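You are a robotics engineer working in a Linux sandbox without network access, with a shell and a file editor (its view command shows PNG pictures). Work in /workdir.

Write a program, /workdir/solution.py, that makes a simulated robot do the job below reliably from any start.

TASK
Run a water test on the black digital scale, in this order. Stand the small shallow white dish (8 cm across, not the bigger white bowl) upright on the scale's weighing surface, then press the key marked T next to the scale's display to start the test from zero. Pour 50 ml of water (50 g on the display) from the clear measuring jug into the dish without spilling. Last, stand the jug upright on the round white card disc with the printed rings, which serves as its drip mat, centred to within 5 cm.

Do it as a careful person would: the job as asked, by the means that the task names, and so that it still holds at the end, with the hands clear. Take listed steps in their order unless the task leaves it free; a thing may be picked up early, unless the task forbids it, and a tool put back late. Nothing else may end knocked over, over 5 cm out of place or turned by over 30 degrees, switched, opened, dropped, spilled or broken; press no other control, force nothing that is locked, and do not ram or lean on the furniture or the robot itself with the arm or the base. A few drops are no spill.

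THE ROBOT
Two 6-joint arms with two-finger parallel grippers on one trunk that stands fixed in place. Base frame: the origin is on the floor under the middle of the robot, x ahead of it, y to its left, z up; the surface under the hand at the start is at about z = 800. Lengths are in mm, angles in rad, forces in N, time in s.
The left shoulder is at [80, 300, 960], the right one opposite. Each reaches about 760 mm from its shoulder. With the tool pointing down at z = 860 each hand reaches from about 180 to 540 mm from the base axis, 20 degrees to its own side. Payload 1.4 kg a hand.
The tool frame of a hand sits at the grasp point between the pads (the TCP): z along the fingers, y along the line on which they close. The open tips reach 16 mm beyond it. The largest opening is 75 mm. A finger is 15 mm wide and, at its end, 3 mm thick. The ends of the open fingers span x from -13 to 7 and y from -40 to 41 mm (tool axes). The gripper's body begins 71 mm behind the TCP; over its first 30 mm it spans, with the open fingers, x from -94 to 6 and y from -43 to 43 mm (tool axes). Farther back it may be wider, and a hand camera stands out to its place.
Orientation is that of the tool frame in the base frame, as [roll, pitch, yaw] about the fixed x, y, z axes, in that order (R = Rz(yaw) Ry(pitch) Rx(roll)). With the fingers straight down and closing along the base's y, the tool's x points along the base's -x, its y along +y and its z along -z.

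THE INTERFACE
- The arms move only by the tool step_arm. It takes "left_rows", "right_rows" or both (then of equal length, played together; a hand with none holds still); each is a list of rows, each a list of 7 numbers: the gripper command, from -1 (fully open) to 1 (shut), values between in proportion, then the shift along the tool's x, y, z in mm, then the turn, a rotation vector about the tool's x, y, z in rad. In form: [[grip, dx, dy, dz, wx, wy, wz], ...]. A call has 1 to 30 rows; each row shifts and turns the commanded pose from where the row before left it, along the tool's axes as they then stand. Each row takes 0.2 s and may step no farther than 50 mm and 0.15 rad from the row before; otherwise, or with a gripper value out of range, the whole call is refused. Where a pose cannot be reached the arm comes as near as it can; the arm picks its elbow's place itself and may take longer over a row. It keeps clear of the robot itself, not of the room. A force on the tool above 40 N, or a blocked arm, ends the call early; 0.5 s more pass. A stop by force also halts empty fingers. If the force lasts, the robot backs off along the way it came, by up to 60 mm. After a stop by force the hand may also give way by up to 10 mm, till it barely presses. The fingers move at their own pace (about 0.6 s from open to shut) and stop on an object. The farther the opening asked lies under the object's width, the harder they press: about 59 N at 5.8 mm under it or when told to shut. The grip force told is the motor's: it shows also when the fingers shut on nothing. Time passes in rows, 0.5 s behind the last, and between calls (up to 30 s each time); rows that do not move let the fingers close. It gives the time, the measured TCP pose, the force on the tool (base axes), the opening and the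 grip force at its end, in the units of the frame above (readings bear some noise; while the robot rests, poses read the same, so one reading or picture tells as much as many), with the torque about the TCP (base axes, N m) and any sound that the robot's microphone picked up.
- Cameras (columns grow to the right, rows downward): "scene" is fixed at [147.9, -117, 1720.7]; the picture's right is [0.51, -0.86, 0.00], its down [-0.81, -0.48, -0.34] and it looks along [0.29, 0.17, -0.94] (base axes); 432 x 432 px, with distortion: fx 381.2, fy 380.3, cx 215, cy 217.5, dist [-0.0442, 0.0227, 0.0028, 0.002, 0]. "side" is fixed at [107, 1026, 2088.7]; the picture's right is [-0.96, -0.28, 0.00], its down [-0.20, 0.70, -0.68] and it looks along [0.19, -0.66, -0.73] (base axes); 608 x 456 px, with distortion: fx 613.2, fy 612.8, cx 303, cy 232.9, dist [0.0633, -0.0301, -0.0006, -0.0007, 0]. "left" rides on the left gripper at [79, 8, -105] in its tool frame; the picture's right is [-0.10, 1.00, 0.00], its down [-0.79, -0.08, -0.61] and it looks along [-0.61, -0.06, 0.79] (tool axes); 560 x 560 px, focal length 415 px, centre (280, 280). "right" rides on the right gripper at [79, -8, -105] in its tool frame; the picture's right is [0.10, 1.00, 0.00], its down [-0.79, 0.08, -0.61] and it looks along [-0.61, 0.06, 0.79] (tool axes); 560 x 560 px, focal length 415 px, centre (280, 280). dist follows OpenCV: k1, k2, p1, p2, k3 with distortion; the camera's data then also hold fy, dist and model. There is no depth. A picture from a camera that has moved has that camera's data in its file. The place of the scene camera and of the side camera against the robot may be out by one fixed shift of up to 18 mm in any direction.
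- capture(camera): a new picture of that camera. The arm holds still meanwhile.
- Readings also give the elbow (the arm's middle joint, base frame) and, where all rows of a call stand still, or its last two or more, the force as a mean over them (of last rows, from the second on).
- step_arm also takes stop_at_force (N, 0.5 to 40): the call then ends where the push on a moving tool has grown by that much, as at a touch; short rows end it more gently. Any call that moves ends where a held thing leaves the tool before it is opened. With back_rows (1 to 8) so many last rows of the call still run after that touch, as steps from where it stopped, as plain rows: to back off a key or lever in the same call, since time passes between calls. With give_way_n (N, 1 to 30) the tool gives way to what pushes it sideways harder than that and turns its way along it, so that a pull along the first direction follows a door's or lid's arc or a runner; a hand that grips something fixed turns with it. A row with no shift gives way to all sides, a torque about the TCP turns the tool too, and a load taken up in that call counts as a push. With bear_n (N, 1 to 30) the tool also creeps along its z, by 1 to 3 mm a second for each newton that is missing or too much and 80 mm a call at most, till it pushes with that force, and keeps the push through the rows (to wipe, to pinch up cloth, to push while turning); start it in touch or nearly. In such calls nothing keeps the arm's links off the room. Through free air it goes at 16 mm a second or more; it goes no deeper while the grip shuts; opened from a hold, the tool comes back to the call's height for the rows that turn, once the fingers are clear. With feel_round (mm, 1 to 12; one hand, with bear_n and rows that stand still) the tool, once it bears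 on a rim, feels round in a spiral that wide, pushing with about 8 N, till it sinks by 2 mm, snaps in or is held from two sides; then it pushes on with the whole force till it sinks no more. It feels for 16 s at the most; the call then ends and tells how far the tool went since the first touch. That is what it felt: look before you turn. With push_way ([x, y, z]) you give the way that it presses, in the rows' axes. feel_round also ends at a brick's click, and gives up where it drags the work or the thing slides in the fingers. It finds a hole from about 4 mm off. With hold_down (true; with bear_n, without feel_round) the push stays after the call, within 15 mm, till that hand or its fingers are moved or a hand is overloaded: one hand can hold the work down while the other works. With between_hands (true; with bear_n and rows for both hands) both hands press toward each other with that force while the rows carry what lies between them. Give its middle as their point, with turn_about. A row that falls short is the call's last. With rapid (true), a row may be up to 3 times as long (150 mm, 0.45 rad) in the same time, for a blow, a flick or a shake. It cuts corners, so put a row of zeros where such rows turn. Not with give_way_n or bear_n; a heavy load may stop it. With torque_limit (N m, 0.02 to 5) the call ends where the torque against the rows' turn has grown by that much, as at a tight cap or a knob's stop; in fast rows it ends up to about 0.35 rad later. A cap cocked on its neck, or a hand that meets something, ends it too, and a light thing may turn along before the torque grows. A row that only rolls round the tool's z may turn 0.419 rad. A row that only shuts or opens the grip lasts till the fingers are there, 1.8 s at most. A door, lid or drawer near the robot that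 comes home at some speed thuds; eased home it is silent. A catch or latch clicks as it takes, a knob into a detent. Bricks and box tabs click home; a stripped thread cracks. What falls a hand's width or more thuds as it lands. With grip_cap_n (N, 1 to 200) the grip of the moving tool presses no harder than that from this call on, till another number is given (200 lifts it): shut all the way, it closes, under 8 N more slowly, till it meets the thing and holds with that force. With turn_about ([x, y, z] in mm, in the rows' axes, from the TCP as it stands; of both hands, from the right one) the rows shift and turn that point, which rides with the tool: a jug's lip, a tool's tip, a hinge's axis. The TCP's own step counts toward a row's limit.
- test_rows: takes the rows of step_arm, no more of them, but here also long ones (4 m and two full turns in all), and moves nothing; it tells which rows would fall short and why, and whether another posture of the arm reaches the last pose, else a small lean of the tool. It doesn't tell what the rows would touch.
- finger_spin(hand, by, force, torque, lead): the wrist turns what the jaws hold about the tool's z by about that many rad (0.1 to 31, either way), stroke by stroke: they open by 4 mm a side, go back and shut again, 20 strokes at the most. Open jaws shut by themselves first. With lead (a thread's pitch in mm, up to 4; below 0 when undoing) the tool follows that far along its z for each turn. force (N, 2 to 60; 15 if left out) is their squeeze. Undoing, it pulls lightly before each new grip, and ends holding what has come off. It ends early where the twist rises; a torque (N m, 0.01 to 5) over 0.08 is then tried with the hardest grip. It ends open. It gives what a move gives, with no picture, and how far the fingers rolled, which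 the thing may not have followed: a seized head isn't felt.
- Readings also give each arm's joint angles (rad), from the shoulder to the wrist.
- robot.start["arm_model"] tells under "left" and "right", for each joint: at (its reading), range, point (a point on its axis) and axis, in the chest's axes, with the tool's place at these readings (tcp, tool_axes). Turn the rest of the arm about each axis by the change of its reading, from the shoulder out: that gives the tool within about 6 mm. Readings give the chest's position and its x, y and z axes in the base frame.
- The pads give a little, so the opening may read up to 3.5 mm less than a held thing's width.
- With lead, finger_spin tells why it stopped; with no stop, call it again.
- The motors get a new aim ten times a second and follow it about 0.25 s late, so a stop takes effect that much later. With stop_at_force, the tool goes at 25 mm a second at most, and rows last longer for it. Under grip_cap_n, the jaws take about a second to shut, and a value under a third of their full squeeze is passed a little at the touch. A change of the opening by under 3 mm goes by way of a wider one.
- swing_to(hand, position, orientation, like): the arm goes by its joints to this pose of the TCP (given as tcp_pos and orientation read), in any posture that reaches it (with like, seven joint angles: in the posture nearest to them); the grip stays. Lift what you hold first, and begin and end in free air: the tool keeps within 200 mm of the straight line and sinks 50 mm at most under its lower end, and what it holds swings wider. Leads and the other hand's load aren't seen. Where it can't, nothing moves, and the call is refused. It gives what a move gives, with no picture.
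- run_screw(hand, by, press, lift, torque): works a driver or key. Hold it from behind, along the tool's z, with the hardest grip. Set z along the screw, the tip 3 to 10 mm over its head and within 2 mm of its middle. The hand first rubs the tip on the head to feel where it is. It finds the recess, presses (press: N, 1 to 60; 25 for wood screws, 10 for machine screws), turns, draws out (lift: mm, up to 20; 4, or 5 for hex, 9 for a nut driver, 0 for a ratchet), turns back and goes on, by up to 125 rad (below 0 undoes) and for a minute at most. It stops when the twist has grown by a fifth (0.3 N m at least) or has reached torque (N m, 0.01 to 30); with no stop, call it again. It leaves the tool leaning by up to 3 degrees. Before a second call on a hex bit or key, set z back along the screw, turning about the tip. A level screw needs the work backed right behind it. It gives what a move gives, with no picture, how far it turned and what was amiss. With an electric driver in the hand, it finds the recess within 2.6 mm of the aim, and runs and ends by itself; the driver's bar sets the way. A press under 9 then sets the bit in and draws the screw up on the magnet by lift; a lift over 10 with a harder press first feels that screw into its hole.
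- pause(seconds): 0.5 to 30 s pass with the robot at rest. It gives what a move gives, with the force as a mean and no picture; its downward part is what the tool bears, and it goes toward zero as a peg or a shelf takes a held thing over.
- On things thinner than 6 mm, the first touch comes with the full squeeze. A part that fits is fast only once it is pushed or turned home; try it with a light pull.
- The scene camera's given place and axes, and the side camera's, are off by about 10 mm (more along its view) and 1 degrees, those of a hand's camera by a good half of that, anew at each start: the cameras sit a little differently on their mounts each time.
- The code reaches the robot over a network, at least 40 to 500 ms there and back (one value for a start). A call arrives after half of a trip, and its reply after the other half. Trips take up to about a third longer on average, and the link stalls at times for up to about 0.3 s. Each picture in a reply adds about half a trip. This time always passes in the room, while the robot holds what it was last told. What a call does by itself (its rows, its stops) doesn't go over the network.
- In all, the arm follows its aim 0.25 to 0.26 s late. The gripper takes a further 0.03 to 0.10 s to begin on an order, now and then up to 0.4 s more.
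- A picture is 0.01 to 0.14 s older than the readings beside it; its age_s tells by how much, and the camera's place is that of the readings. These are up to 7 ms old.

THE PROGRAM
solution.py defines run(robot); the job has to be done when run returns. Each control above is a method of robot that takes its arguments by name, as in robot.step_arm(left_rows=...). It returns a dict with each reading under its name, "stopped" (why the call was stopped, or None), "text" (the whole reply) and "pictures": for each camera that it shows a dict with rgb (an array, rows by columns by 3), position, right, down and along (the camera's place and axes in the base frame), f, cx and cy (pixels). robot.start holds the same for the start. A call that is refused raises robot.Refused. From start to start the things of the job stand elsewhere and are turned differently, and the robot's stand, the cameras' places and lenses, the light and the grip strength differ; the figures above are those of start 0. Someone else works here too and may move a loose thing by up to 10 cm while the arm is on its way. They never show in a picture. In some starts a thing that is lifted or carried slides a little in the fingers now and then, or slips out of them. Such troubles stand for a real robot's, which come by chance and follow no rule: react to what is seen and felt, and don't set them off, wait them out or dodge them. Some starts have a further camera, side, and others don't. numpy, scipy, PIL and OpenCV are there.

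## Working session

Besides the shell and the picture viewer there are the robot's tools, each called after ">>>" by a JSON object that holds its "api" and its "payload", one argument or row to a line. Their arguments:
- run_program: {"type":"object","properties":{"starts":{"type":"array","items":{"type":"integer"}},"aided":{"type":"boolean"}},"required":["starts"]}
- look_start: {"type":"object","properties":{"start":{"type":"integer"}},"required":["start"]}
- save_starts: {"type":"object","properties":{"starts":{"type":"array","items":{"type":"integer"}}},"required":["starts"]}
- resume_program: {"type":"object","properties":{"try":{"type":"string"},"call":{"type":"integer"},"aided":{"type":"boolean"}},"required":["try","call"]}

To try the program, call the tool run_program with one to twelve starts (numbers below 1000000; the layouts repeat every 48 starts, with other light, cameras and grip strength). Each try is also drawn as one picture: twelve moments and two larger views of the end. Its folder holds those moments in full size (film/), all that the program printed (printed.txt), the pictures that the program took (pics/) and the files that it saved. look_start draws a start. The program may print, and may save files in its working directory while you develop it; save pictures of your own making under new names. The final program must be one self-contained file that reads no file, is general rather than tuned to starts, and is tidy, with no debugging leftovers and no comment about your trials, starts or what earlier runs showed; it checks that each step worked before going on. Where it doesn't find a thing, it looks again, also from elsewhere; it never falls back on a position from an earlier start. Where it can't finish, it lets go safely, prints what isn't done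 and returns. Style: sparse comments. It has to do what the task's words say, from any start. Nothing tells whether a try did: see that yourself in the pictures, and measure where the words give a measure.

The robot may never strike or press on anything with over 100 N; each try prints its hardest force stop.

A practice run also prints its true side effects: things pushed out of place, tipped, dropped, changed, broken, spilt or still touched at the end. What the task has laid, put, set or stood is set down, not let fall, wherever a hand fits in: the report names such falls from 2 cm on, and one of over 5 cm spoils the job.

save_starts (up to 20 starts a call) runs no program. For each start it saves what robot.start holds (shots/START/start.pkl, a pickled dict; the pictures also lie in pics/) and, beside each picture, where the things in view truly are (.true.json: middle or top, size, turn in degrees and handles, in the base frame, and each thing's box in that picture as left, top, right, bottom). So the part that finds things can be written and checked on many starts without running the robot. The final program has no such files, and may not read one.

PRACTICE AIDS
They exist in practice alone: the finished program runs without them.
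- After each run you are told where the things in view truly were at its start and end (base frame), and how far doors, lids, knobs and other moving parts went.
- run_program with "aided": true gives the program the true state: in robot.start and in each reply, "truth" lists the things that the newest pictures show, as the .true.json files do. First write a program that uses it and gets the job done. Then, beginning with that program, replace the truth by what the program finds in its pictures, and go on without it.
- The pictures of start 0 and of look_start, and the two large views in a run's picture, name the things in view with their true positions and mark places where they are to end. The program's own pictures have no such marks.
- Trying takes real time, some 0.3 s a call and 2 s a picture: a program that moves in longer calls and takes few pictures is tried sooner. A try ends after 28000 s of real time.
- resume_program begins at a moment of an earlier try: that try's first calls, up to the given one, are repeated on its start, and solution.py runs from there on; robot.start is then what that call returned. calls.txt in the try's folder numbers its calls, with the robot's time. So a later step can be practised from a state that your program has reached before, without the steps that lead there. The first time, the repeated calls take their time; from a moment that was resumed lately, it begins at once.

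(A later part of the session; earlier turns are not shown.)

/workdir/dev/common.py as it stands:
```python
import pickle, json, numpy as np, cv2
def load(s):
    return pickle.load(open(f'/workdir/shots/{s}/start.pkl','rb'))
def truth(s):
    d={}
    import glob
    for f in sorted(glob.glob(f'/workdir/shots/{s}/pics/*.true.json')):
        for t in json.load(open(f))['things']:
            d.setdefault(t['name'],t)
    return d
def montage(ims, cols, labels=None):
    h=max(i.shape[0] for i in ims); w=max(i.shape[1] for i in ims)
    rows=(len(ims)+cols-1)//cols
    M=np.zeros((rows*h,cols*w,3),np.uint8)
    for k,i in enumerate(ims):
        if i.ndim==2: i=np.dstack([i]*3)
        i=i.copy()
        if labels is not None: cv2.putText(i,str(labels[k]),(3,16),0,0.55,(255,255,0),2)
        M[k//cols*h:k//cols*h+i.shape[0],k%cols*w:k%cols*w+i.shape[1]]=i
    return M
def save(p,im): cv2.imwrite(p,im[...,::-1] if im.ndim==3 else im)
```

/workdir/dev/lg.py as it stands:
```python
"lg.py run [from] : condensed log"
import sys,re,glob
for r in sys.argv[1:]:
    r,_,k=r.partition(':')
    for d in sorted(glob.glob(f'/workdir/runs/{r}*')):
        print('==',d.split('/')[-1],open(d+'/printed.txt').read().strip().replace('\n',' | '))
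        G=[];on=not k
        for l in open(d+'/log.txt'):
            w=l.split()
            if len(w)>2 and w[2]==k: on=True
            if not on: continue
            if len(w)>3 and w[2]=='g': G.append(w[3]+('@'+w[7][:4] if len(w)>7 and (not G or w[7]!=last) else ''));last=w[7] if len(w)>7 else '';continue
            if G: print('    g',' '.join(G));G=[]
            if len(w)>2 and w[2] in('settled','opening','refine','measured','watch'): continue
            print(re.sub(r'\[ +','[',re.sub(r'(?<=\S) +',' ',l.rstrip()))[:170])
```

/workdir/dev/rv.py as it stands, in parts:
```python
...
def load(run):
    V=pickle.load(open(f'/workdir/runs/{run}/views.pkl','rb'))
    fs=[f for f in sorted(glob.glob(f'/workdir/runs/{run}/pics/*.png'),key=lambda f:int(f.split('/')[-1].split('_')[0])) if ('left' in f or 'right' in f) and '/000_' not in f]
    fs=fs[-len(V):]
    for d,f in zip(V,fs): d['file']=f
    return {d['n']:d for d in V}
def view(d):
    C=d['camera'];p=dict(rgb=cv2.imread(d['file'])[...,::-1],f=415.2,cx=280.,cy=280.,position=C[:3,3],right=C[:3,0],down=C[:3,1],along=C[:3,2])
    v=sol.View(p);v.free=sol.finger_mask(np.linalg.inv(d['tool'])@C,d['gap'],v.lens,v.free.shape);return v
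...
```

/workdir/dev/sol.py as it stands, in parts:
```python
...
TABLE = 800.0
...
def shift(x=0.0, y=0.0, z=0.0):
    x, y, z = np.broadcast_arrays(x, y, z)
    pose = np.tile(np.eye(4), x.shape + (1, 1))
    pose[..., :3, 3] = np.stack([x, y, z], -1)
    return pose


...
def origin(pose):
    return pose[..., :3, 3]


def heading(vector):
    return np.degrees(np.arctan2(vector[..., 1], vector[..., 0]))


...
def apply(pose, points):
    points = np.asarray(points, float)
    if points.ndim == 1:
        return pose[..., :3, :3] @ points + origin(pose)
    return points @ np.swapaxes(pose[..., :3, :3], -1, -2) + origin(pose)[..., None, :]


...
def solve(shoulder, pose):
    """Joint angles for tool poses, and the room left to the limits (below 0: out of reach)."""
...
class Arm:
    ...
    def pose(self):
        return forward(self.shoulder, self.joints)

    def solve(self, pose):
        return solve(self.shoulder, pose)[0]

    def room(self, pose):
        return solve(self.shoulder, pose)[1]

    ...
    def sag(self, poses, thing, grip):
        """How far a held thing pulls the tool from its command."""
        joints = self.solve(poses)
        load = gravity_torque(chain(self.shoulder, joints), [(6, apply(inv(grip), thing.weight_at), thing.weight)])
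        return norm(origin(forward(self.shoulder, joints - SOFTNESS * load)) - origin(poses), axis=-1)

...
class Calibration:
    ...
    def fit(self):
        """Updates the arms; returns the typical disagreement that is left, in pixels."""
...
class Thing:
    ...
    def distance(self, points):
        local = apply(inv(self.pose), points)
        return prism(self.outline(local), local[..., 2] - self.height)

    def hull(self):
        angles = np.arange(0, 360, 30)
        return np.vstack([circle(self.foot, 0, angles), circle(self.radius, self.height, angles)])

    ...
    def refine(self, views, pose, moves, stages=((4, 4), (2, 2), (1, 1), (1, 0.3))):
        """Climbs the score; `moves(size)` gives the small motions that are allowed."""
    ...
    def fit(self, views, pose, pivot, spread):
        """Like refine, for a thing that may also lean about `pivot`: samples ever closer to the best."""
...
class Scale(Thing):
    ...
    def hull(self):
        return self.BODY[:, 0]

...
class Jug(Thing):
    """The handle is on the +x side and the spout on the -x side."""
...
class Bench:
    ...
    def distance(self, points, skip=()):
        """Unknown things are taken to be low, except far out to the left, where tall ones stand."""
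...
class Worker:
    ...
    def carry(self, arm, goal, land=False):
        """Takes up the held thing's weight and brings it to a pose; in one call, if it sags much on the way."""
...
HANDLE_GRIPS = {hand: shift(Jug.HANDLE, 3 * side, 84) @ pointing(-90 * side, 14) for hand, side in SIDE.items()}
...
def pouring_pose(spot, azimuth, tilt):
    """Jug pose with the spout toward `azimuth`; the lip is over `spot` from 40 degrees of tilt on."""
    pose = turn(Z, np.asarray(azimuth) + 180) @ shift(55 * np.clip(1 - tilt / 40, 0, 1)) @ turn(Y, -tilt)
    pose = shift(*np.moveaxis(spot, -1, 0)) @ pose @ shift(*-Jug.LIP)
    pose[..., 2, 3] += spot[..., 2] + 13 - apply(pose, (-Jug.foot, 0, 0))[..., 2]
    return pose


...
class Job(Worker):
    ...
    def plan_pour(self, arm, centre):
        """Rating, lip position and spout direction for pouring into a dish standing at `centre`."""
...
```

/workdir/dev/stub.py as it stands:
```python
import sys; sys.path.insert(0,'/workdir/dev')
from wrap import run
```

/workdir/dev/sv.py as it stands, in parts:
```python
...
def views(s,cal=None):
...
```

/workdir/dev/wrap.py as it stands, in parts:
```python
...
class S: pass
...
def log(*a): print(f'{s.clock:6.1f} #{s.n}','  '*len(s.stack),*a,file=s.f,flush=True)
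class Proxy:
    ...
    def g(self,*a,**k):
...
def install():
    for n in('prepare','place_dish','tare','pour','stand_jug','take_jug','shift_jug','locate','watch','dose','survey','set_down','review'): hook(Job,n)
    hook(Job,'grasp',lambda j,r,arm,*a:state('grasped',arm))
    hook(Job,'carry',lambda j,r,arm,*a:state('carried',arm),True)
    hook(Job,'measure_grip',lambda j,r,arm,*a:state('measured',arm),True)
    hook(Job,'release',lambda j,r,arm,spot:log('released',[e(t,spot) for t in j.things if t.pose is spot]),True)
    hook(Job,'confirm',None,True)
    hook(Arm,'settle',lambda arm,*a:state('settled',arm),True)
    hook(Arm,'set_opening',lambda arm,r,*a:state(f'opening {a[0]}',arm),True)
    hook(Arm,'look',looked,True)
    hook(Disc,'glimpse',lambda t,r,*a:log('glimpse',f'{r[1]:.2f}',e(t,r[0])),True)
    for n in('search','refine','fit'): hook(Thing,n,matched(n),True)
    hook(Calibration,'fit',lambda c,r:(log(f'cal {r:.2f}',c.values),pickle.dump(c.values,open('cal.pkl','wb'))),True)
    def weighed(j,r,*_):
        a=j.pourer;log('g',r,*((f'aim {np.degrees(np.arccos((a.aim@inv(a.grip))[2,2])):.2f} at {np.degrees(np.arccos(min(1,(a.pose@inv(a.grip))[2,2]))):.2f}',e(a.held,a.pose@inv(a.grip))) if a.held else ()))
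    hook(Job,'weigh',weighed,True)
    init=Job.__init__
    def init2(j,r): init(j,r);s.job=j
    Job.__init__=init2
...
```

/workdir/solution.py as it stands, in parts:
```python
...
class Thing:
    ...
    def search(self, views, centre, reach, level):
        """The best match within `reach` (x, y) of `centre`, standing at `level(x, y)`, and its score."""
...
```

```bash
cd /workdir; cp dev/stub.py solution.py; cat > dev/brief.py <<'E'
"brief.py run : a few lines a try"
import sys,re,glob,numpy as np
for r in sys.argv[1:]:
    for d in sorted(glob.glob(f'/workdir/runs/{r}*')):
        try: L=[re.sub(r'\[ +','[',re.sub(r' +',' ',l.strip())) for l in open(d+'/log.txt')]
        except Exception: print('==',d,'no log');continue
        print('==',d.split('/')[-1]);S={};G=[];E={}
        for l in L:
            w=l.split()
            if len(w)<3: continue
            if w[2] in('FAIL','STOPPED','CRASH','END') or w[2]=='TEXT' and 'click' not in l or w[2]=='survey' and float(w[0])>60: print('  ',l[:150])
            if w[2] in('search','fit'): S.setdefault(w[2][0]+w[3],[]).append(float(w[4]))
            if w[2]=='g' and len(w)>7: G.append((w[3],w[7][:4]))
            m=re.search(r'err \[([^\]]*)\]',l)
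            if m and (w[2] in('grasped','carried','measured','released') or w[2]=='search' and float(w[0])>105):
                e=np.array(m[1].split(),float)[:3];k=w[2][:4]+(w[3][:2] if w[2]=='search' else '');E[k]=max(E.get(k,(0,'')),(round(np.linalg.norm(e)),w[1]))
        on=[i for i,g in enumerate(G) if g[0]!='0']
        print('   min',' '.join(f'{k}:{min(v):.2f}' for k,v in S.items()),'| err',' '.join(f'{k}:{v[0]}{v[1]}' for k,v in E.items()),'| onset',G[on[0]] if on else None,G[-1:])
E
```

```text
(no output)
```

>>> {"api": "run_program", "payload": {
  "starts": [39,22,7,19],
  "aided": true
}}

```text
start 39: the program ran to its end; ended at 599 s after 342 calls; force stops 0; side effects: none; picture: runs/040_start39/film.png
truly, at the start (base frame, mm): dip dish middle [476.0, 328.0, 815.0], turned -134.0 degrees; kitchen scale pan top [758.0, 140.0, 818.0], turned -90.0 degrees; kitchen scale tare button middle [654.0, 85.0, 819.0], slid to -0.0 (shut 0.0, open 2.0); measuring jug middle [492.0, -189.0, 872.0], turned -167.0 degrees; braiding disc middle [777.0, -80.0, 801.0], turned 13.0 degrees; spray bottle middle [505.0, 625.0, 935.0], turned -180.0 degrees; spray bottle trigger middle [542.0, 625.0, 1025.0], turned to -0.0 degrees (shut 0.0, open 20.0); sponge middle [615.0, 625.0, 816.0]; chasing hammer middle [473.0, -697.0, 812.0], turned 88.0 degrees
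truly, at the end (base frame, mm): dip dish middle [738.0, 141.0, 833.0], turned -170.0 degrees; kitchen scale pan top [758.0, 140.0, 818.0], turned -90.0 degrees; kitchen scale tare button middle [654.0, 85.0, 819.0], slid to -0.0 (shut 0.0, open 2.0); measuring jug middle [746.0, -107.0, 874.0], turned -92.0 degrees; braiding disc middle [777.0, -80.0, 801.0], turned 13.0 degrees
truly, parts that move: kitchen scale tare button slides from 0 (shut) to 2 (open) mm: -0 at the start, -0 to 0.7 on the way, -0 at the end; spray bottle trigger turns from 0 (shut) to 20 (open) degrees: -0 at the start, -0 to -0 on the way, -0 at the end; tweezer leg turns from 0 (shut) to 8 (open) degrees: -0 at the start, -0 to -0 on the way, -0 at the end; head pin bag zip turns from 0 (shut) to 80 (open) degrees: -0 at the start, -0 to -0 on the way, -0 at the end; amber bracelet first link turns from 0 (shut) to 100 (open) degrees: -0 at the start, -0 to -0 on the way, -0 at the end; amber bracelet second link turns from 0 (shut) to 100 (open) degrees: -0 at the start, -0 to -0 on the way, -0 at the end; eye pin bag zip turns from 0 (shut) to 80 (open) degrees: -0 at the start, -0 to -0 on the way, -0 at the end; dark bracelet last link turns from 0 (shut) to 100 (open) degrees: -0 at the start, -0 to -0 on the way, -0 at the end
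the dish is not where it was
the display shows 51 g
done

start 22: the program ran to its end; ended at 3971 s after 1972 calls; force stops 0; side effects: none; picture: runs/040_start22/film.png
truly, at the start (base frame, mm): dip dish middle [518.0, 328.0, 815.0], turned -130.0 degrees; kitchen scale pan top [708.0, 90.0, 818.0], turned -90.0 degrees; kitchen scale tare button middle [604.0, 35.0, 819.0], slid to -0.0 (shut 0.0, open 2.0); measuring jug middle [455.0, -217.0, 872.0], turned 58.0 degrees; braiding disc middle [715.0, -250.0, 801.0], turned 81.0 degrees; spray bottle middle [455.0, 575.0, 935.0], turned -180.0 degrees; chasing hammer middle [423.0, -747.0, 812.0], turned 88.0 degrees; spray bottle trigger middle [492.0, 575.0, 1025.0], turned to -0.0 degrees (shut 0.0, open 20.0); order card middle [535.0, -685.0, 800.0], turned -87.0 degrees; sponge middle [565.0, 575.0, 816.0]; steel bench block middle [695.0, -520.0, 810.0], turned -85.0 degrees; rubber stamp middle [690.0, -630.0, 839.0], turned -10.0 degrees; copper blank middle [765.0, -525.0, 801.0], turned -90.0 degrees; leather tag middle [812.0, -474.0, 801.0], turned -96.0 degrees
truly, at the end (base frame, mm): dip dish middle [704.0, 93.0, 833.0], turned -152.0 degrees; kitchen scale pan top [708.0, 90.0, 818.0], turned -90.0 degrees; kitchen scale tare button middle [604.0, 35.0, 819.0], slid to -0.0 (shut 0.0, open 2.0); measuring jug middle [549.0, 101.0, 885.0], turned 62.0 degrees; braiding disc middle [715.0, -250.0, 801.0], turned 81.0 degrees; spray bottle trigger middle [492.0, 575.0, 1025.0], turned to -0.0 degrees (shut 0.0, open 20.0); spray bottle middle [455.0, 575.0, 935.0], turned -180.0 degrees
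truly, parts that move: kitchen scale tare button slides from 0 (shut) to 2 (open) mm: -0 at the start, -0 to 1.6 on the way, -0 at the end; spray bottle trigger turns from 0 (shut) to 20 (open) degrees: -0 at the start, -0 to -0 on the way, -0 at the end; tweezer leg turns from 0 (shut) to 8 (open) degrees: -0 at the start, -0 to -0 on the way, -0 at the end; head pin bag zip turns from 0 (shut) to 80 (open) degrees: -0 at the start, -0 to -0 on the way, -0 at the end; amber bracelet first link turns from 0 (shut) to 100 (open) degrees: -0 at the start, -0 to -0 on the way, -0 at the end
the dish is not where it was
the left arm was stopped: stopped in row 17 (left hand): the held thing left the tool; the commanded pose is now the measured one
the jug cannot be found
the jug cannot be found
the jug cannot be found
the jug cannot be found
the jug cannot be found
the jug cannot be found
the jug cannot be found
the jug cannot be found
the display shows 0 g
not done: pouring 50 g, standing the jug on its mat, the final check

start 7: the program ran to its end; ended at 358 s after 262 calls; force stops 0; side effects: none; picture: runs/040_start7/film.png
truly, at the start (base frame, mm): dip dish middle [519.0, 234.0, 815.0], turned -76.0 degrees; kitchen scale pan top [708.0, -10.0, 818.0], turned -90.0 degrees; kitchen scale tare button middle [604.0, -65.0, 819.0], slid to -0.0 (shut 0.0, open 2.0); measuring jug middle [500.0, -213.0, 872.0], turned 159.0 degrees; braiding disc middle [755.0, -266.0, 801.0], turned 81.0 degrees; spray bottle middle [455.0, 475.0, 935.0], turned -180.0 degrees; spray bottle trigger middle [492.0, 475.0, 1025.0], turned to -0.0 degrees (shut 0.0, open 20.0); sponge middle [565.0, 475.0, 816.0]; silver bangle middle [695.0, 380.0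, 804.0], turned -90.0 degrees; gift box lid middle [695.0, 205.0, 824.0], turned -86.0 degrees; gift box middle [695.0, 205.0, 815.0], turned -86.0 degrees; resin pendant middle [763.0, 323.0, 803.0], turned -30.0 degrees; silver ring middle [765.0, 380.0, 803.0], turned -90.0 degrees; copper wire reel middle [790.0, 235.0, 810.0], turned -90.0 degrees; kitchen scale middle [690.0, -10.0, 809.0], turned -90.0 degrees
truly, at the end (base frame, mm): dip dish middle [694.0, -13.0, 833.0], turned -113.0 degrees; kitchen scale pan top [708.0, -10.0, 818.0], turned -90.0 degrees; kitchen scale tare button middle [604.0, -65.0, 819.0], slid to -0.0 (shut 0.0, open 2.0); measuring jug middle [747.0, -275.0, 874.0], turned -116.0 degrees; braiding disc middle [755.0, -266.0, 801.0], turned 81.0 degrees; spray bottle trigger middle [492.0, 475.0, 1025.0], turned to -0.0 degrees (shut 0.0, open 20.0); spray bottle middle [455.0, 475.0, 935.0], turned -180.0 degrees
truly, parts that move: kitchen scale tare button slides from 0 (shut) to 2 (open) mm: -0 at the start, -0 to 0.8 on the way, -0 at the end; spray bottle trigger turns from 0 (shut) to 20 (open) degrees: -0 at the start, -0 to -0 on the way, -0 at the end; tweezer leg turns from 0 (shut) to 8 (open) degrees: -0 at the start, -0 to -0 on the way, -0 at the end; head pin bag zip turns from 0 (shut) to 80 (open) degrees: -0 at the start, -0 to -0 on the way, -0 at the end; amber bracelet first link turns from 0 (shut) to 100 (open) degrees: -0 at the start, -0 to -0 on the way, -0 at the end; amber bracelet second link turns from 0 (shut) to 100 (open) degrees: -0 at the start, -0 to -0 on the way, -0 at the end; eye pin bag zip turns from 0 (shut) to 80 (open) degrees: -0 at the start, -0 to -0 on the way, -0 at the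 end; dark bracelet last link turns from 0 (shut) to 100 (open) degrees: -0 at the start, -0 to -0 on the way, -0 at the end
the display shows 49 g
done

start 19: the program ran to its end; ended at 436 s after 265 calls; force stops 0; side effects: none; picture: runs/040_start19/film.png
truly, at the start (base frame, mm): dip dish middle [487.0, 257.0, 815.0], turned 84.0 degrees; kitchen scale pan top [608.0, 40.0, 818.0], turned -90.0 degrees; kitchen scale tare button middle [504.0, -15.0, 819.0], slid to -0.0 (shut 0.0, open 2.0); measuring jug middle [348.0, -255.0, 872.0], turned 168.0 degrees; braiding disc middle [632.0, -150.0, 801.0], turned -77.0 degrees; gift box lid middle [595.0, 255.0, 824.0], turned -86.0 degrees; gift box middle [595.0, 255.0, 815.0], turned -86.0 degrees; spray bottle middle [355.0, 525.0, 935.0], turned -180.0 degrees; sponge middle [465.0, 525.0, 816.0]; silver bangle middle [595.0, 430.0, 804.0], turned -90.0 degrees; spray bottle trigger middle [392.0, 525.0, 1025.0], turned to -0.0 degrees (shut 0.0, open 20.0); eye pin middle [741.0, -198.0, 801.0], turned -88.0 degrees; eye pin middle [739.0, -194.0, 801.0], turned -90.0 degrees; eye pin middle [744.0, -209.0, 801.0], turned -90.0 degrees; bead bowl middle [745.0, -410.0, 826.0], turned -90.0 degrees; eye pin middle [743.0, -204.0, 801.0], turned -87.0 degrees
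truly, at the end (base frame, mm): dip dish middle [607.0, 37.0, 833.0], turned 50.0 degrees; kitchen scale pan top [608.0, 40.0, 818.0], turned -90.0 degrees; kitchen scale tare button middle [504.0, -15.0, 819.0], slid to -0.0 (shut 0.0, open 2.0); measuring jug middle [625.0, -164.0, 874.0], turned -104.0 degrees; braiding disc middle [632.0, -150.0, 801.0], turned -77.0 degrees; spray bottle trigger middle [392.0, 525.0, 1025.0], turned to -0.0 degrees (shut 0.0, open 20.0); spray bottle middle [355.0, 525.0, 935.0], turned -180.0 degrees; sponge middle [465.0, 525.0, 816.0]
truly, parts that move: kitchen scale tare button slides from 0 (shut) to 2 (open) mm: -0 at the start, -0 to 1.5 on the way, -0 at the end; spray bottle trigger turns from 0 (shut) to 20 (open) degrees: -0 at the start, -0 to -0 on the way, -0 at the end; eye pin bag zip turns from 0 (shut) to 80 (open) degrees: -0 at the start, -0 to -0 on the way, -0 at the end; tweezer leg turns from 0 (shut) to 8 (open) degrees: -0 at the start, -0 to -0 on the way, -0 at the end; dark bracelet last link turns from 0 (shut) to 100 (open) degrees: -0 at the start, -0 to -0 on the way, -0 at the end; earring hook turns from 0 (shut) to 80 (open) degrees: 0 at the start, 0 to 0 on the way, 0 at the end; amber bracelet second link turns from 0 (shut) to 100 (open) degrees: -0 at the start, -0 to -0 on the way, -0 at the end; green bag zip turns from 0 (shut) to 80 (open) degrees: -0 at the start, -0 to -0 on the way, -0 at the end
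the jug is not where it was
the jug is not where it was
the display shows 49 g
done
```

```bash
cd /workdir; cp dev/good_039.py solution.py; python3 dev/brief.py 040_start39 040_start7 040_start19; python3 dev/lg.py 040_start22:take_jug | head -48 | cut -c1-170; python3 dev/lg.py 040_start39:stand_jug | tail -22| cut -c1-170
```

```text
== 040_start39
   124.5 #59 FAIL the dish is not where it was
   598.9 #342 END lag [(51, -26, 240), (52, -29, 244)] m [(44, -22, 191), (44, -19, 190)] rss 419
   min sscale:0.77 sdish:0.65 sdisc:0.80 sjug:0.39 fdish:0.56 fjug:0.39 | err seardi:3#91 gras:5#299 carr:10#246 meas:6#85 rele:11#88 searsc:3#108 searju:2#334 | onset ('10', '54.4') [('51', '48.7')]
== 040_start7
   358.0 #262 END lag [(48, -29, 239), (50, -18, 244)] m [(47, -26, 240), (50, -18, 244)] rss 515
   min sscale:0.80 sdish:0.66 sdisc:0.77 sjug:0.44 fdish:0.59 fjug:0.38 | err gras:15#88 carr:15#89 meas:6#71 rele:12#74 seardi:4#99 searsc:3#258 searju:2#254 | onset ('10', '54.7') [('49', '49.6')]
== 040_start19
   200.2 #111 FAIL the jug is not where it was
   239.3 #132 FAIL the jug is not where it was
   436.0 #265 END lag [(42, -22, 190), (43, -41, 247)] m [(37, -21, 207), (35, -20, 193)] rss 423
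   min sscale:0.77 sdish:0.71 sdisc:0.80 sjug:0.38 fdish:0.39 fjug:0.41 | err seardi:5#191 gras:4#186 carr:6#161 meas:4#69 rele:6#163 searsc:5#88 searju:5#98 | onset ('3', '52.1') [('49', '48.6')]
== 040_start22 the dish is not where it was | the left arm was stopped: stopped in row 17 (left hand): the held thing left the tool; the commanded pose is now the measure
 181.5 #103 take_jug left
 187.9 #104 locate right jug
 197.7 #110 search jug 0.54 err [-0.7 0. 0.5] tilt 0/0 yaw 1
 197.7 #110 shift_jug right
 197.7 #110 grasp right jug left
 226.4 #127 grasped off [2.7 -0.7 -0.4] [-0.4 -0.6 -0.2] gap 4.8 lag 4 held err [1.4 -4.3 -0.2] tilt 1/0 yaw -3 [800.0, 945.0]
 226.4 #127 set_down right
 235.8 #129 carried off [-1.4 2.5 3. ] [0.1 -0.6 -0. ] gap 4.8 lag 1 held err [3.4 -5.1 1.1] tilt 1/0 yaw -3 [800.0, 946.0]
 241.1 #131 released ['err [4.2 -7.7 0.5] tilt 0/0 yaw -3']
 245.9 #132 locate left jug
 255.8 #138 search jug 0.54 err [-1.5 -1. 0.5] tilt 0/0 yaw 1
 255.8 #138 grasp left jug right
 283.7 #156 grasped off [-0.5 -0.8 1.3] [-1. 0.4 0.3] gap 9.9 lag 5 held err [-0.6 -0.2 2.3] tilt 1/1 yaw 1 [800.0, 947.0]
 289.6 #159 search scale 0.80 err [-2.1 -1.9 0.2]
 289.6 #159 search dish 0.78 err [-3. -1.8 0. ] tilt 0/0
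 294.3 #160 STOPPED stopped in row 17 (left hand): the held thing left the tool; the commanded pose is now the measured one
 294.3 #160 FAIL the left arm was stopped: stopped in row 17 (left hand): the held thing left the tool; the commanded pose is now the measured one
 299.2 #162 released ['err [25.2 31. -12.5] tilt 0/16 yaw 34']
 299.2 #162 pour
 299.2 #162 take_jug left
 307.1 #164 locate left jug
 316.5 #170 search jug 0.19 err [1.7 -3.6 -12.5] tilt 0/16 yaw 2
 329.8 #179 search jug 0.18 err [17.6 0.4 -12.5] tilt 0/16 yaw -1
 329.8 #179 survey
 395.5 #225 search scale 0.57 err [19.8 -5.7 -6.2]
 395.5 #225 search scale 0.25 err [32.6 17.3 -166.4]
 395.5 #225 search scale 0.22 err [-434. -286.6 88.4]
 395.5 #225 search dish 0.69 err [20. 1.3 0. ] tilt 0/0
 395.5 #225 search dish 0.61 err [-2.7 -1.4 0. ] tilt 0/0
 395.5 #225 search disc 0.81 err [18.3 0. 0. ] tilt 0/0
 395.5 #225 search disc 0.83 err [-5.7 0.3 0. ] tilt 0/0
 395.5 #225 search jug 0.31 err [0.7 2.9 -12.5] tilt 0/16 yaw -4
 395.5 #225 search jug 0.17 err [13.8 -7.3 -12.5] tilt 0/16 yaw 11
 395.5 #225 search jug 0.24 err [-285.4 326.9 -12.5] tilt 0/16 yaw -142
 442.8 #234 search jug 0.15 err [0.8 -3.8 -12.5] tilt 0/16 yaw 3
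 442.8 #234 survey
 509.4 #280 search scale 0.56 err [19.7 -6.7 -7. ]
 509.4 #280 search scale 0.25 err [28.7 16.6 -90. ]
 509.4 #280 search scale 0.25 err [-429.6 86.8 -87. ]
 509.4 #280 search dish 0.69 err [20. 1. 0.] tilt 0/0
 509.4 #280 search dish 0.60 err [-3. -1.7 0. ] tilt 0/0
 509.4 #280 search disc 0.81 err [18.3 0. 0. ] tilt 0/0
 509.4 #280 search disc 0.83 err [-5.3 0.3 0. ] tilt 0/0
 509.4 #280 search jug 0.32 err [1.5 3.9 -12.5] tilt 0/16 yaw -4
 509.4 #280 search jug 0.17 err [14.7 -7.3 -12.5] tilt 0/16 yaw 7
 509.4 #280 search jug 0.23 err [-285.5 327.6 -12.5] tilt 0/16 yaw -143
 556.7 #289 search jug 0.15 err [91. 10.2 -12.5] tilt 0/16 yaw 159
 481.6 #283 grasp right jug left
 507.9 #299 grasped off [-0.8 2.4 -0.5] [0.6 0.2 0.2] gap 4.6 lag 4 held err [-5.2 0.2 -0.4] tilt 1/0 yaw 5 [800.0, 946.0]
 507.9 #299 set_down right
 517.9 #301 carried off [1.6 0.8 2.3] [0.3 -0.4 -0.1] gap 4.6 lag 8 held err [-1.3 4.5 0.3] tilt 1/1 yaw 5 [800.0, 947.0]
 522.4 #303 released ['err [-3.4 3.5 0.5] tilt 0/0 yaw 5']
 522.4 #303 locate right jug
 534.4 #309 search jug 0.52 err [0. 0.8 0.5] tilt 0/0 yaw -1
 534.4 #309 grasp right jug left
 559.1 #325 grasped off [-0.8 0.1 0.7] [0.5 1.1 -0.4] gap 9.9 lag 5 held err [-0.6 2.5 1.8] tilt 1/0 yaw -1 [800.0, 945.0]
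 559.1 #325 set_down right
 565.9 #326 carried off [0.3 -1. 5.5] [0.4 -0.3 -0.2] gap 9.6 lag 15 held err [-0.1 1.2 1.7] tilt 1/3 yaw -1 [800.0, 953.0]
 565.9 #327 MOVED measuring jug [746.0, -105.0, 877.0] -92.0 -> [746.0, -107.0, 874.0] -92.0 0
 571.0 #328 released ['err [-0.8 4.2 0.5] tilt 0/0 yaw -1']
 571.0 #328 locate right jug
 580.3 #334 search jug 0.52 err [-0.4 0.5 -1.5] tilt 0/0 yaw -1
 580.3 #334 glimpse 0.53 err [7.7 7.6 0. ] tilt 0/0
 580.3 #334 glimpse 0.54 err [15.7 7.6 0. ] tilt 0/0
 580.3 #334 review
 591.7 #338 search scale 0.91 err [-2.3 0.5 0. ]
 591.7 #338 search dish 0.75 err [-2.3 0.2 0. ] tilt 0/0
    g 51 51 51
 598.9 #342 END lag [(51, -26, 240), (52, -29, 244)] m [(44, -22, 191), (44, -19, 190)] rss 419Traceback (most recent call last):
  File "/workdir/dev/lg.py", line 15, in <module>
    print(re.sub(r'\[ +','[',re.sub(r'(?<=\S) +',' ',l.rstrip()))[:170])
    ~~~~~^^^^^^^^^^^^^^^^^^^^^^^^^^^^^^^^^^^^^^^^^^^^^^^^^^^^^^^^^^^^^^^
BrokenPipeError: [Errno 32] Broken pipe
```

View /workdir/runs/040_start22/film.png

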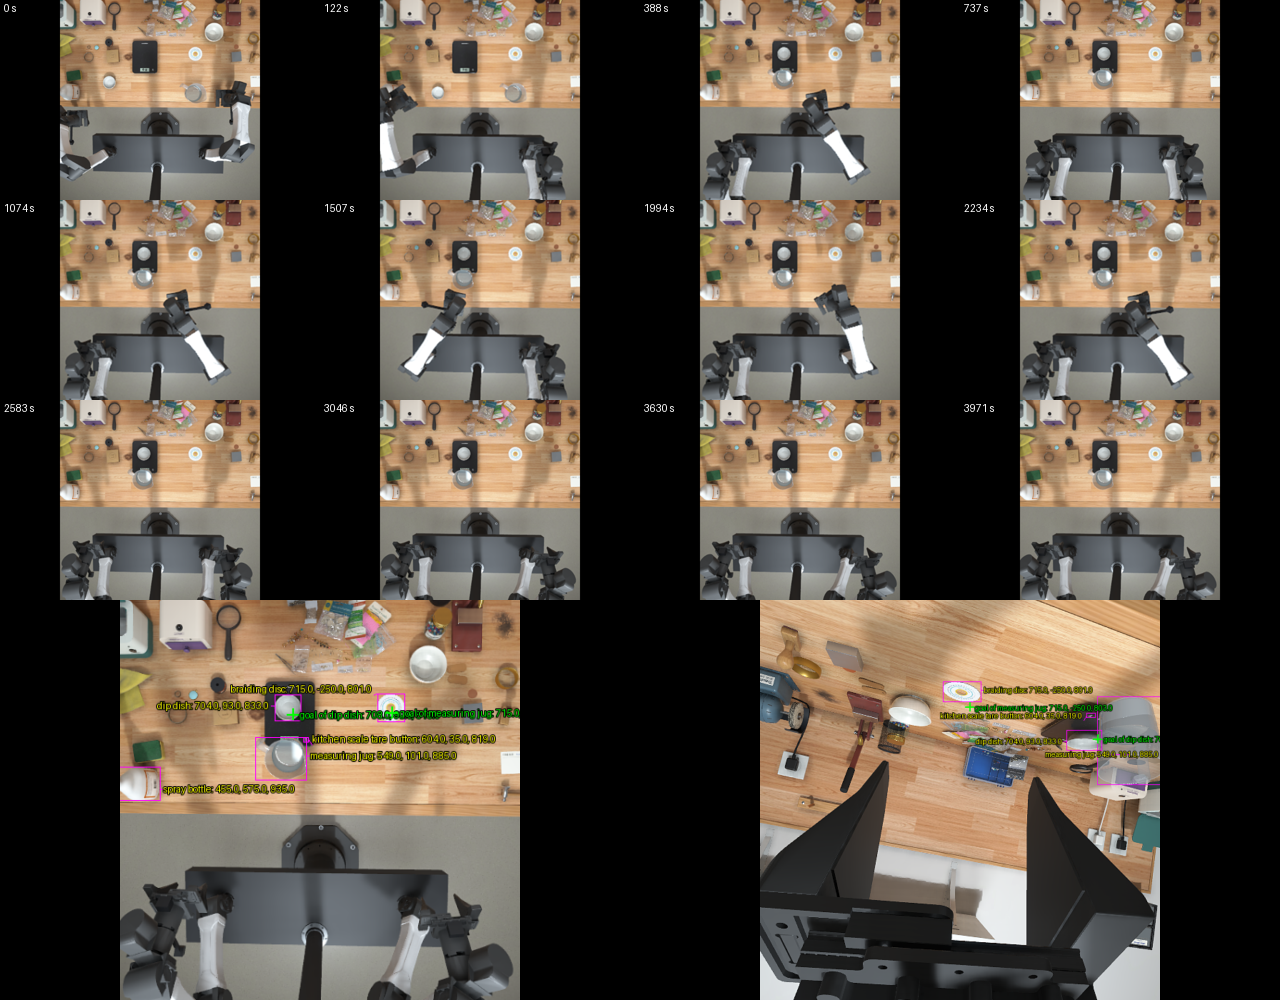

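```bash
cd /workdir; sed -n '158,164p' runs/040_start22/calls.txt | cut -c1-400; ls runs/040_start22 | head -20; ls runs/040_start22/pics | sed -n '48,56p'; grep -n "#16[0-2] " runs/040_start22/log.txt | cut -c1-220; python3 - <<'E'
import sys;sys.path.insert(0,'dev')
import pickle,numpy as np
from sol import *
np.set_printoptions(suppress=True,precision=0,linewidth=200)
V={d['n']:d for d in pickle.load(open('runs/040_start22/views.pkl','rb'))}
d=V[159];print({k:(origin(p),heading(p[:3,0]).round()) for k,p in d['poses'].items()})
j=pickle.load(open('runs/040_start22/snap103.pkl','rb'));a=j.left
for t in j.things: t.pose=d['poses'][t.name]
a.held=j.jug;a.grip=HANDLE_GRIPS['left'];a.aim=j.jug.pose@a.grip;a.weight=0
j.right.aim=d['tool']
_,spot,az=j.plan_pour(a,origin(j.dish.pose))
def follow(poses,w):
    for k,(p,x) in enumerate(zip(poses,w)):
        J=p@inv(a.grip);print(k+1,x,origin(J),heading(J[:3,0]).round(),'scale gap',j.scale.distance(apply(J,j.jug.hull())).min().round(),'room',a.room(p).round(),a.solve(p),a.sag(p,j.jug,a.grip).round())
    raise SystemExit
a.follow=follow
j.carry(a,shift(z=10)@pouring_pose(spot,az,33))
E
```

```text
158 289.6 s step_arm
159 289.8 s capture
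160 294.3 s step_arm
161 296.0 s step_arm
162 299.2 s step_arm
163 302.2 s step_arm
164 307.1 s step_arm
cal.pkl
calls.txt
film
film.png
log.txt
pics
printed.txt
snap103.pkl
snap1068.pkl
snap1294.pkl
snap1520.pkl
snap162.pkl
snap1746.pkl
snap390.pkl
snap50.pkl
snap60.pkl
snap616.pkl
snap842.pkl
snap89.pkl
solution.py
078_left.png
081_left.json
081_left.png
084_left.json
084_left.png
086_left.json
086_left.png
088_left.json
088_left.png
86: 294.3 #160      STOPPED stopped in row 17 (left hand): the held thing left the tool; the commanded pose is now the measured one
87: 294.3 #160      FAIL the left arm was stopped: stopped in row 17 (left hand): the held thing left the tool; the commanded pose is now the measured one
88: 296.0 #161    opening 36.0 off [ 0.2 -0.5  3.2] [-0.1 -0.4 -0.1] gap 35.9 lag 3
89: 299.2 #162  released ['err [ 25.2  31.  -12.5] tilt 0/16 yaw 34']
90: 299.2 #162  pour
91: 299.2 #162    take_jug left
{'scale': (array([686.,  89., 800.]), np.float64(-0.0)), 'dish': (array([701.,  93., 818.]), np.float64(0.0)), 'disc': (array([ 710., -250.,  800.]), np.float64(0.0)), 'jug': (array([475.,  66., 800.]), np.float64(69.0))}
1 1.5 [475.  66. 800.] 69.0 scale gap 51.0 room 29.0 [-17.  24. 140. -59.   5.   1.] 59.0
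2 3.0 [475.  66. 800.] 69.0 scale gap 51.0 room 29.0 [-17.  24. 140. -59.   5.   1.] 59.0
3 4.5 [475.  66. 800.] 69.0 scale gap 51.0 room 29.0 [-17.  24. 140. -59.   5.   1.] 59.0
4 6.0 [475.  66. 800.] 69.0 scale gap 51.0 room 29.0 [-17.  24. 140. -59.   5.   1.] 59.0
5 6.0 [475.  66. 809.] 69.0 scale gap 51.0 room 31.0 [-17.  22. 139. -57.   5.   1.] 59.0
6 6.0 [475.  66. 818.] 69.0 scale gap 51.0 room 33.0 [-17.  20. 139. -55.   5.   1.] 59.0
7 6.0 [475.  66. 826.] 69.0 scale gap 52.0 room 36.0 [-17.  18. 138. -52.   5.   1.] 60.0
8 6.0 [475.  66. 835.] 69.0 scale gap 54.0 room 37.0 [-17.  16. 138. -50.   5.   1.] 60.0
9 6.0 [475.  66. 844.] 69.0 scale gap 57.0 room 38.0 [-17.  14. 137. -48.   5.   1.] 60.0
10 6.0 [486.  77. 844.] 73.0 scale gap 49.0 room 37.0 [-16.  14. 138. -48.   1.   0.] 62.0
11 6.0 [497.  88. 844.] 78.0 scale gap 40.0 room 38.0 [-16.  14. 137. -48.  -3.  -1.] 64.0
12 6.0 [508.  98. 844.] 82.0 scale gap 32.0 room 38.0 [-16.  14. 137. -47.  -8.  -2.] 65.0
13 6.0 [519. 109. 844.] 87.0 scale gap 27.0 room 39.0 [-16.  15. 136. -47. -12.  -3.] 66.0
14 6.0 [530. 120. 844.] 91.0 scale gap 26.0 room 39.0 [-16.  15. 136. -46. -16.  -4.] 67.0
15 6.0 [541. 130. 844.] 96.0 scale gap 26.0 room 41.0 [-16.  16. 134. -46. -21.  -5.] 67.0
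16 6.0 [551. 141. 844.] 100.0 scale gap 26.0 room 42.0 [-16.  17. 133. -44. -25.  -7.] 67.0
17 6.0 [562. 152. 844.] 104.0 scale gap 26.0 room 44.0 [-16.  18. 131. -43. -30.  -8.] 66.0
18 6.0 [573. 162. 844.] 109.0 scale gap 26.0 room 46.0 [-17.  19. 129. -41. -34. -10.] 66.0
19 6.0 [584. 173. 844.] 113.0 scale gap 26.0 room 48.0 [-17.  21. 127. -39. -39. -12.] 65.0
20 6.0 [595. 184. 844.] 118.0 scale gap 26.0 room 45.0 [-17.  22. 124. -37. -43. -13.] 63.0
21 6.0 [606. 194. 844.] 122.0 scale gap 26.0 room 41.0 [-17.  24. 120. -34. -47. -16.] 62.0
22 6.0 [617. 205. 844.] 127.0 scale gap 26.0 room 36.0 [-17.  26. 117. -30. -51. -18.] 60.0
23 6.0 [617. 205. 848.] 127.0 scale gap 25.0 room 34.0 [-18.  26. 113. -25. -54. -15.] 58.0
24 6.0 [617. 205. 851.] 127.0 scale gap 25.0 room 32.0 [-19.  27. 108. -20. -56. -11.] 55.0
25 6.0 [617. 205. 855.] 127.0 scale gap 24.0 room 30.0 [-20.  29. 103. -16. -58.  -8.] 52.0
26 6.0 [617. 205. 858.] 127.0 scale gap 24.0 room 28.0 [-21.  31.  98. -12. -60.  -5.] 50.0
27 6.0 [617. 205. 862.] 127.0 scale gap 23.0 room 26.0 [-22.  33.  93.  -8. -62.  -1.] 47.0
28 6.0 [617. 205. 865.] 127.0 scale gap 23.0 room 24.0 [-23.  35.  88.  -4. -64.   2.] 45.0
29 6.0 [617. 205. 869.] 127.0 scale gap 23.0 room 22.0 [-24.  38.  82.  -0. -66.   6.] 43.0
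```

```bash
cd /workdir/dev; cat > t.py <<'E'
import rv,pickle,glob,time
from sol import *
np.set_printoptions(suppress=True,precision=1,linewidth=200)
run='040_start22'
V=pickle.load(open(f'/workdir/runs/{run}/views.pkl','rb'))
fs=[f for f in sorted(glob.glob(f'/workdir/runs/{run}/pics/*.png'),key=lambda f:int(f.split('/')[-1].split('_')[0])) if ('left' in f or 'right' in f) and '/000_' not in f]
by={int(f.split('/')[-1].split('_')[0]):f for f in fs}
print(len(V),len(fs),[d['n'] for d in V if 160<d['n']<300],[n for n in by if 160<n<300][:12])
for d in V: d['file']=by.get(d['n'])
V={d['n']:d for d in V}
jug=Jug()
for ns in ([167,170],[173,176,179],[228,231,234]):
    if not all(n in V and V[n]['file'] for n in ns): continue
    vs=[rv.view(V[n]) for n in ns];T=V[ns[0]]['T']['measuring jug']
    p,s=jug.search(vs,origin(V[ns[0]]['poses']['jug']),(128,128),lambda x,y:TABLE+0*x);print(ns,s,origin(p))
    for sp in ((8,8,6,8,8,6),(12,12,6,10,10,8)):
        t=time.time();q=p
        for k in range(2):
            q,s=jug.fit(vs,q,np.array([0,0,72.]),np.array(sp)/(1+2*k));print('  ',round(s,2),apply(q,(14.7,0,72.5))-T['centre'],np.degrees(np.arccos(q[2,2])).round(),heading(q[:3,0]).round(),T['yaw'],jug.refine(vs,q,jug.slides)[1].round(2),round(time.time()-t,1))
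E
python3 t.py
```

```text
607 607 [167, 170, 173, 176, 179, 183, 186, 189, 192, 195, 198, 201, 205, 208, 211, 214, 217, 220, 223, 228, 231, 234, 238, 241, 244, 247, 250, 253, 256, 260, 263, 266, 269, 272, 275, 278, 283, 286, 289, 293, 296, 299] [162, 165, 170, 171, 173, 175, 177, 179, 188, 198, 201, 204]
[228, 231, 234] 0.18979196594954445 [440.2  77.2 800. ]
   0.2 [-109.8   -9.4  -11.2] 1.0 94.0 62.0 0.17 0.3
   0.2 [-109.6   -9.4  -10.7] 1.0 94.0 62.0 0.17 0.6
   0.2 [-110.2  -12.5   -9.6] 2.0 94.0 62.0 0.19 0.3
   0.2 [-110.   -12.4   -9.4] 1.0 94.0 62.0 0.19 0.6
```

```bash
cd /workdir/dev; sed -i 's/^for d in V: d\[.file.\]=by.get(d\[.n.\])/for d,f in zip(V,fs): d["file"]=f/' t.py; python3 t.py | tail -16; python3 rv.py 3 400 none 040_start22:167,170,173,176,179,228
```

```text
607 607 [167, 170, 173, 176, 179, 183, 186, 189, 192, 195, 198, 201, 205, 208, 211, 214, 217, 220, 223, 228, 231, 234, 238, 241, 244, 247, 250, 253, 256, 260, 263, 266, 269, 272, 275, 278, 283, 286, 289, 293, 296, 299] [162, 165, 170, 171, 173, 175, 177, 179, 188, 198, 201, 204]
[167, 170] 0.19370585581350036 [544.1  84.3 800. ]
   0.44 [-1.1 -0.1 -1. ] 15.0 62.0 62.0 0.46 0.3
   0.45 [-1.2 -0.2 -0.5] 15.0 61.0 62.0 0.46 0.6
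   0.44 [-1.2 -0.3 -1.4] 15.0 61.0 62.0 0.46 0.3
   0.45 [-1.1 -0.3 -0.9] 15.0 62.0 62.0 0.46 0.6
[173, 176, 179] 0.18089326187539673 [559.5  88.5 800. ]
   0.42 [-2.1 -2.  -1.1] 15.0 61.0 62.0 0.44 0.5
   0.43 [-2.3 -1.9 -0.8] 14.0 61.0 62.0 0.44 0.9
   0.42 [-2.2 -2.  -1.1] 14.0 61.0 62.0 0.44 0.4
   0.43 [-2.4 -1.8 -0.9] 14.0 61.0 62.0 0.44 0.8
[228, 231, 234] 0.14917643290751204 [543.5  83.9 800. ]
   0.39 [-1.3 -0.9 -0.7] 16.0 62.0 62.0 0.41 0.4
   0.39 [-1.5 -0.8 -0.4] 16.0 62.0 62.0 0.42 0.8
   0.39 [-1.2 -0.7 -0.6] 16.0 62.0 62.0 0.41 0.4
   0.39 [-0.8  0.   0.1] 17.0 62.0 62.0 0.41 0.8
```

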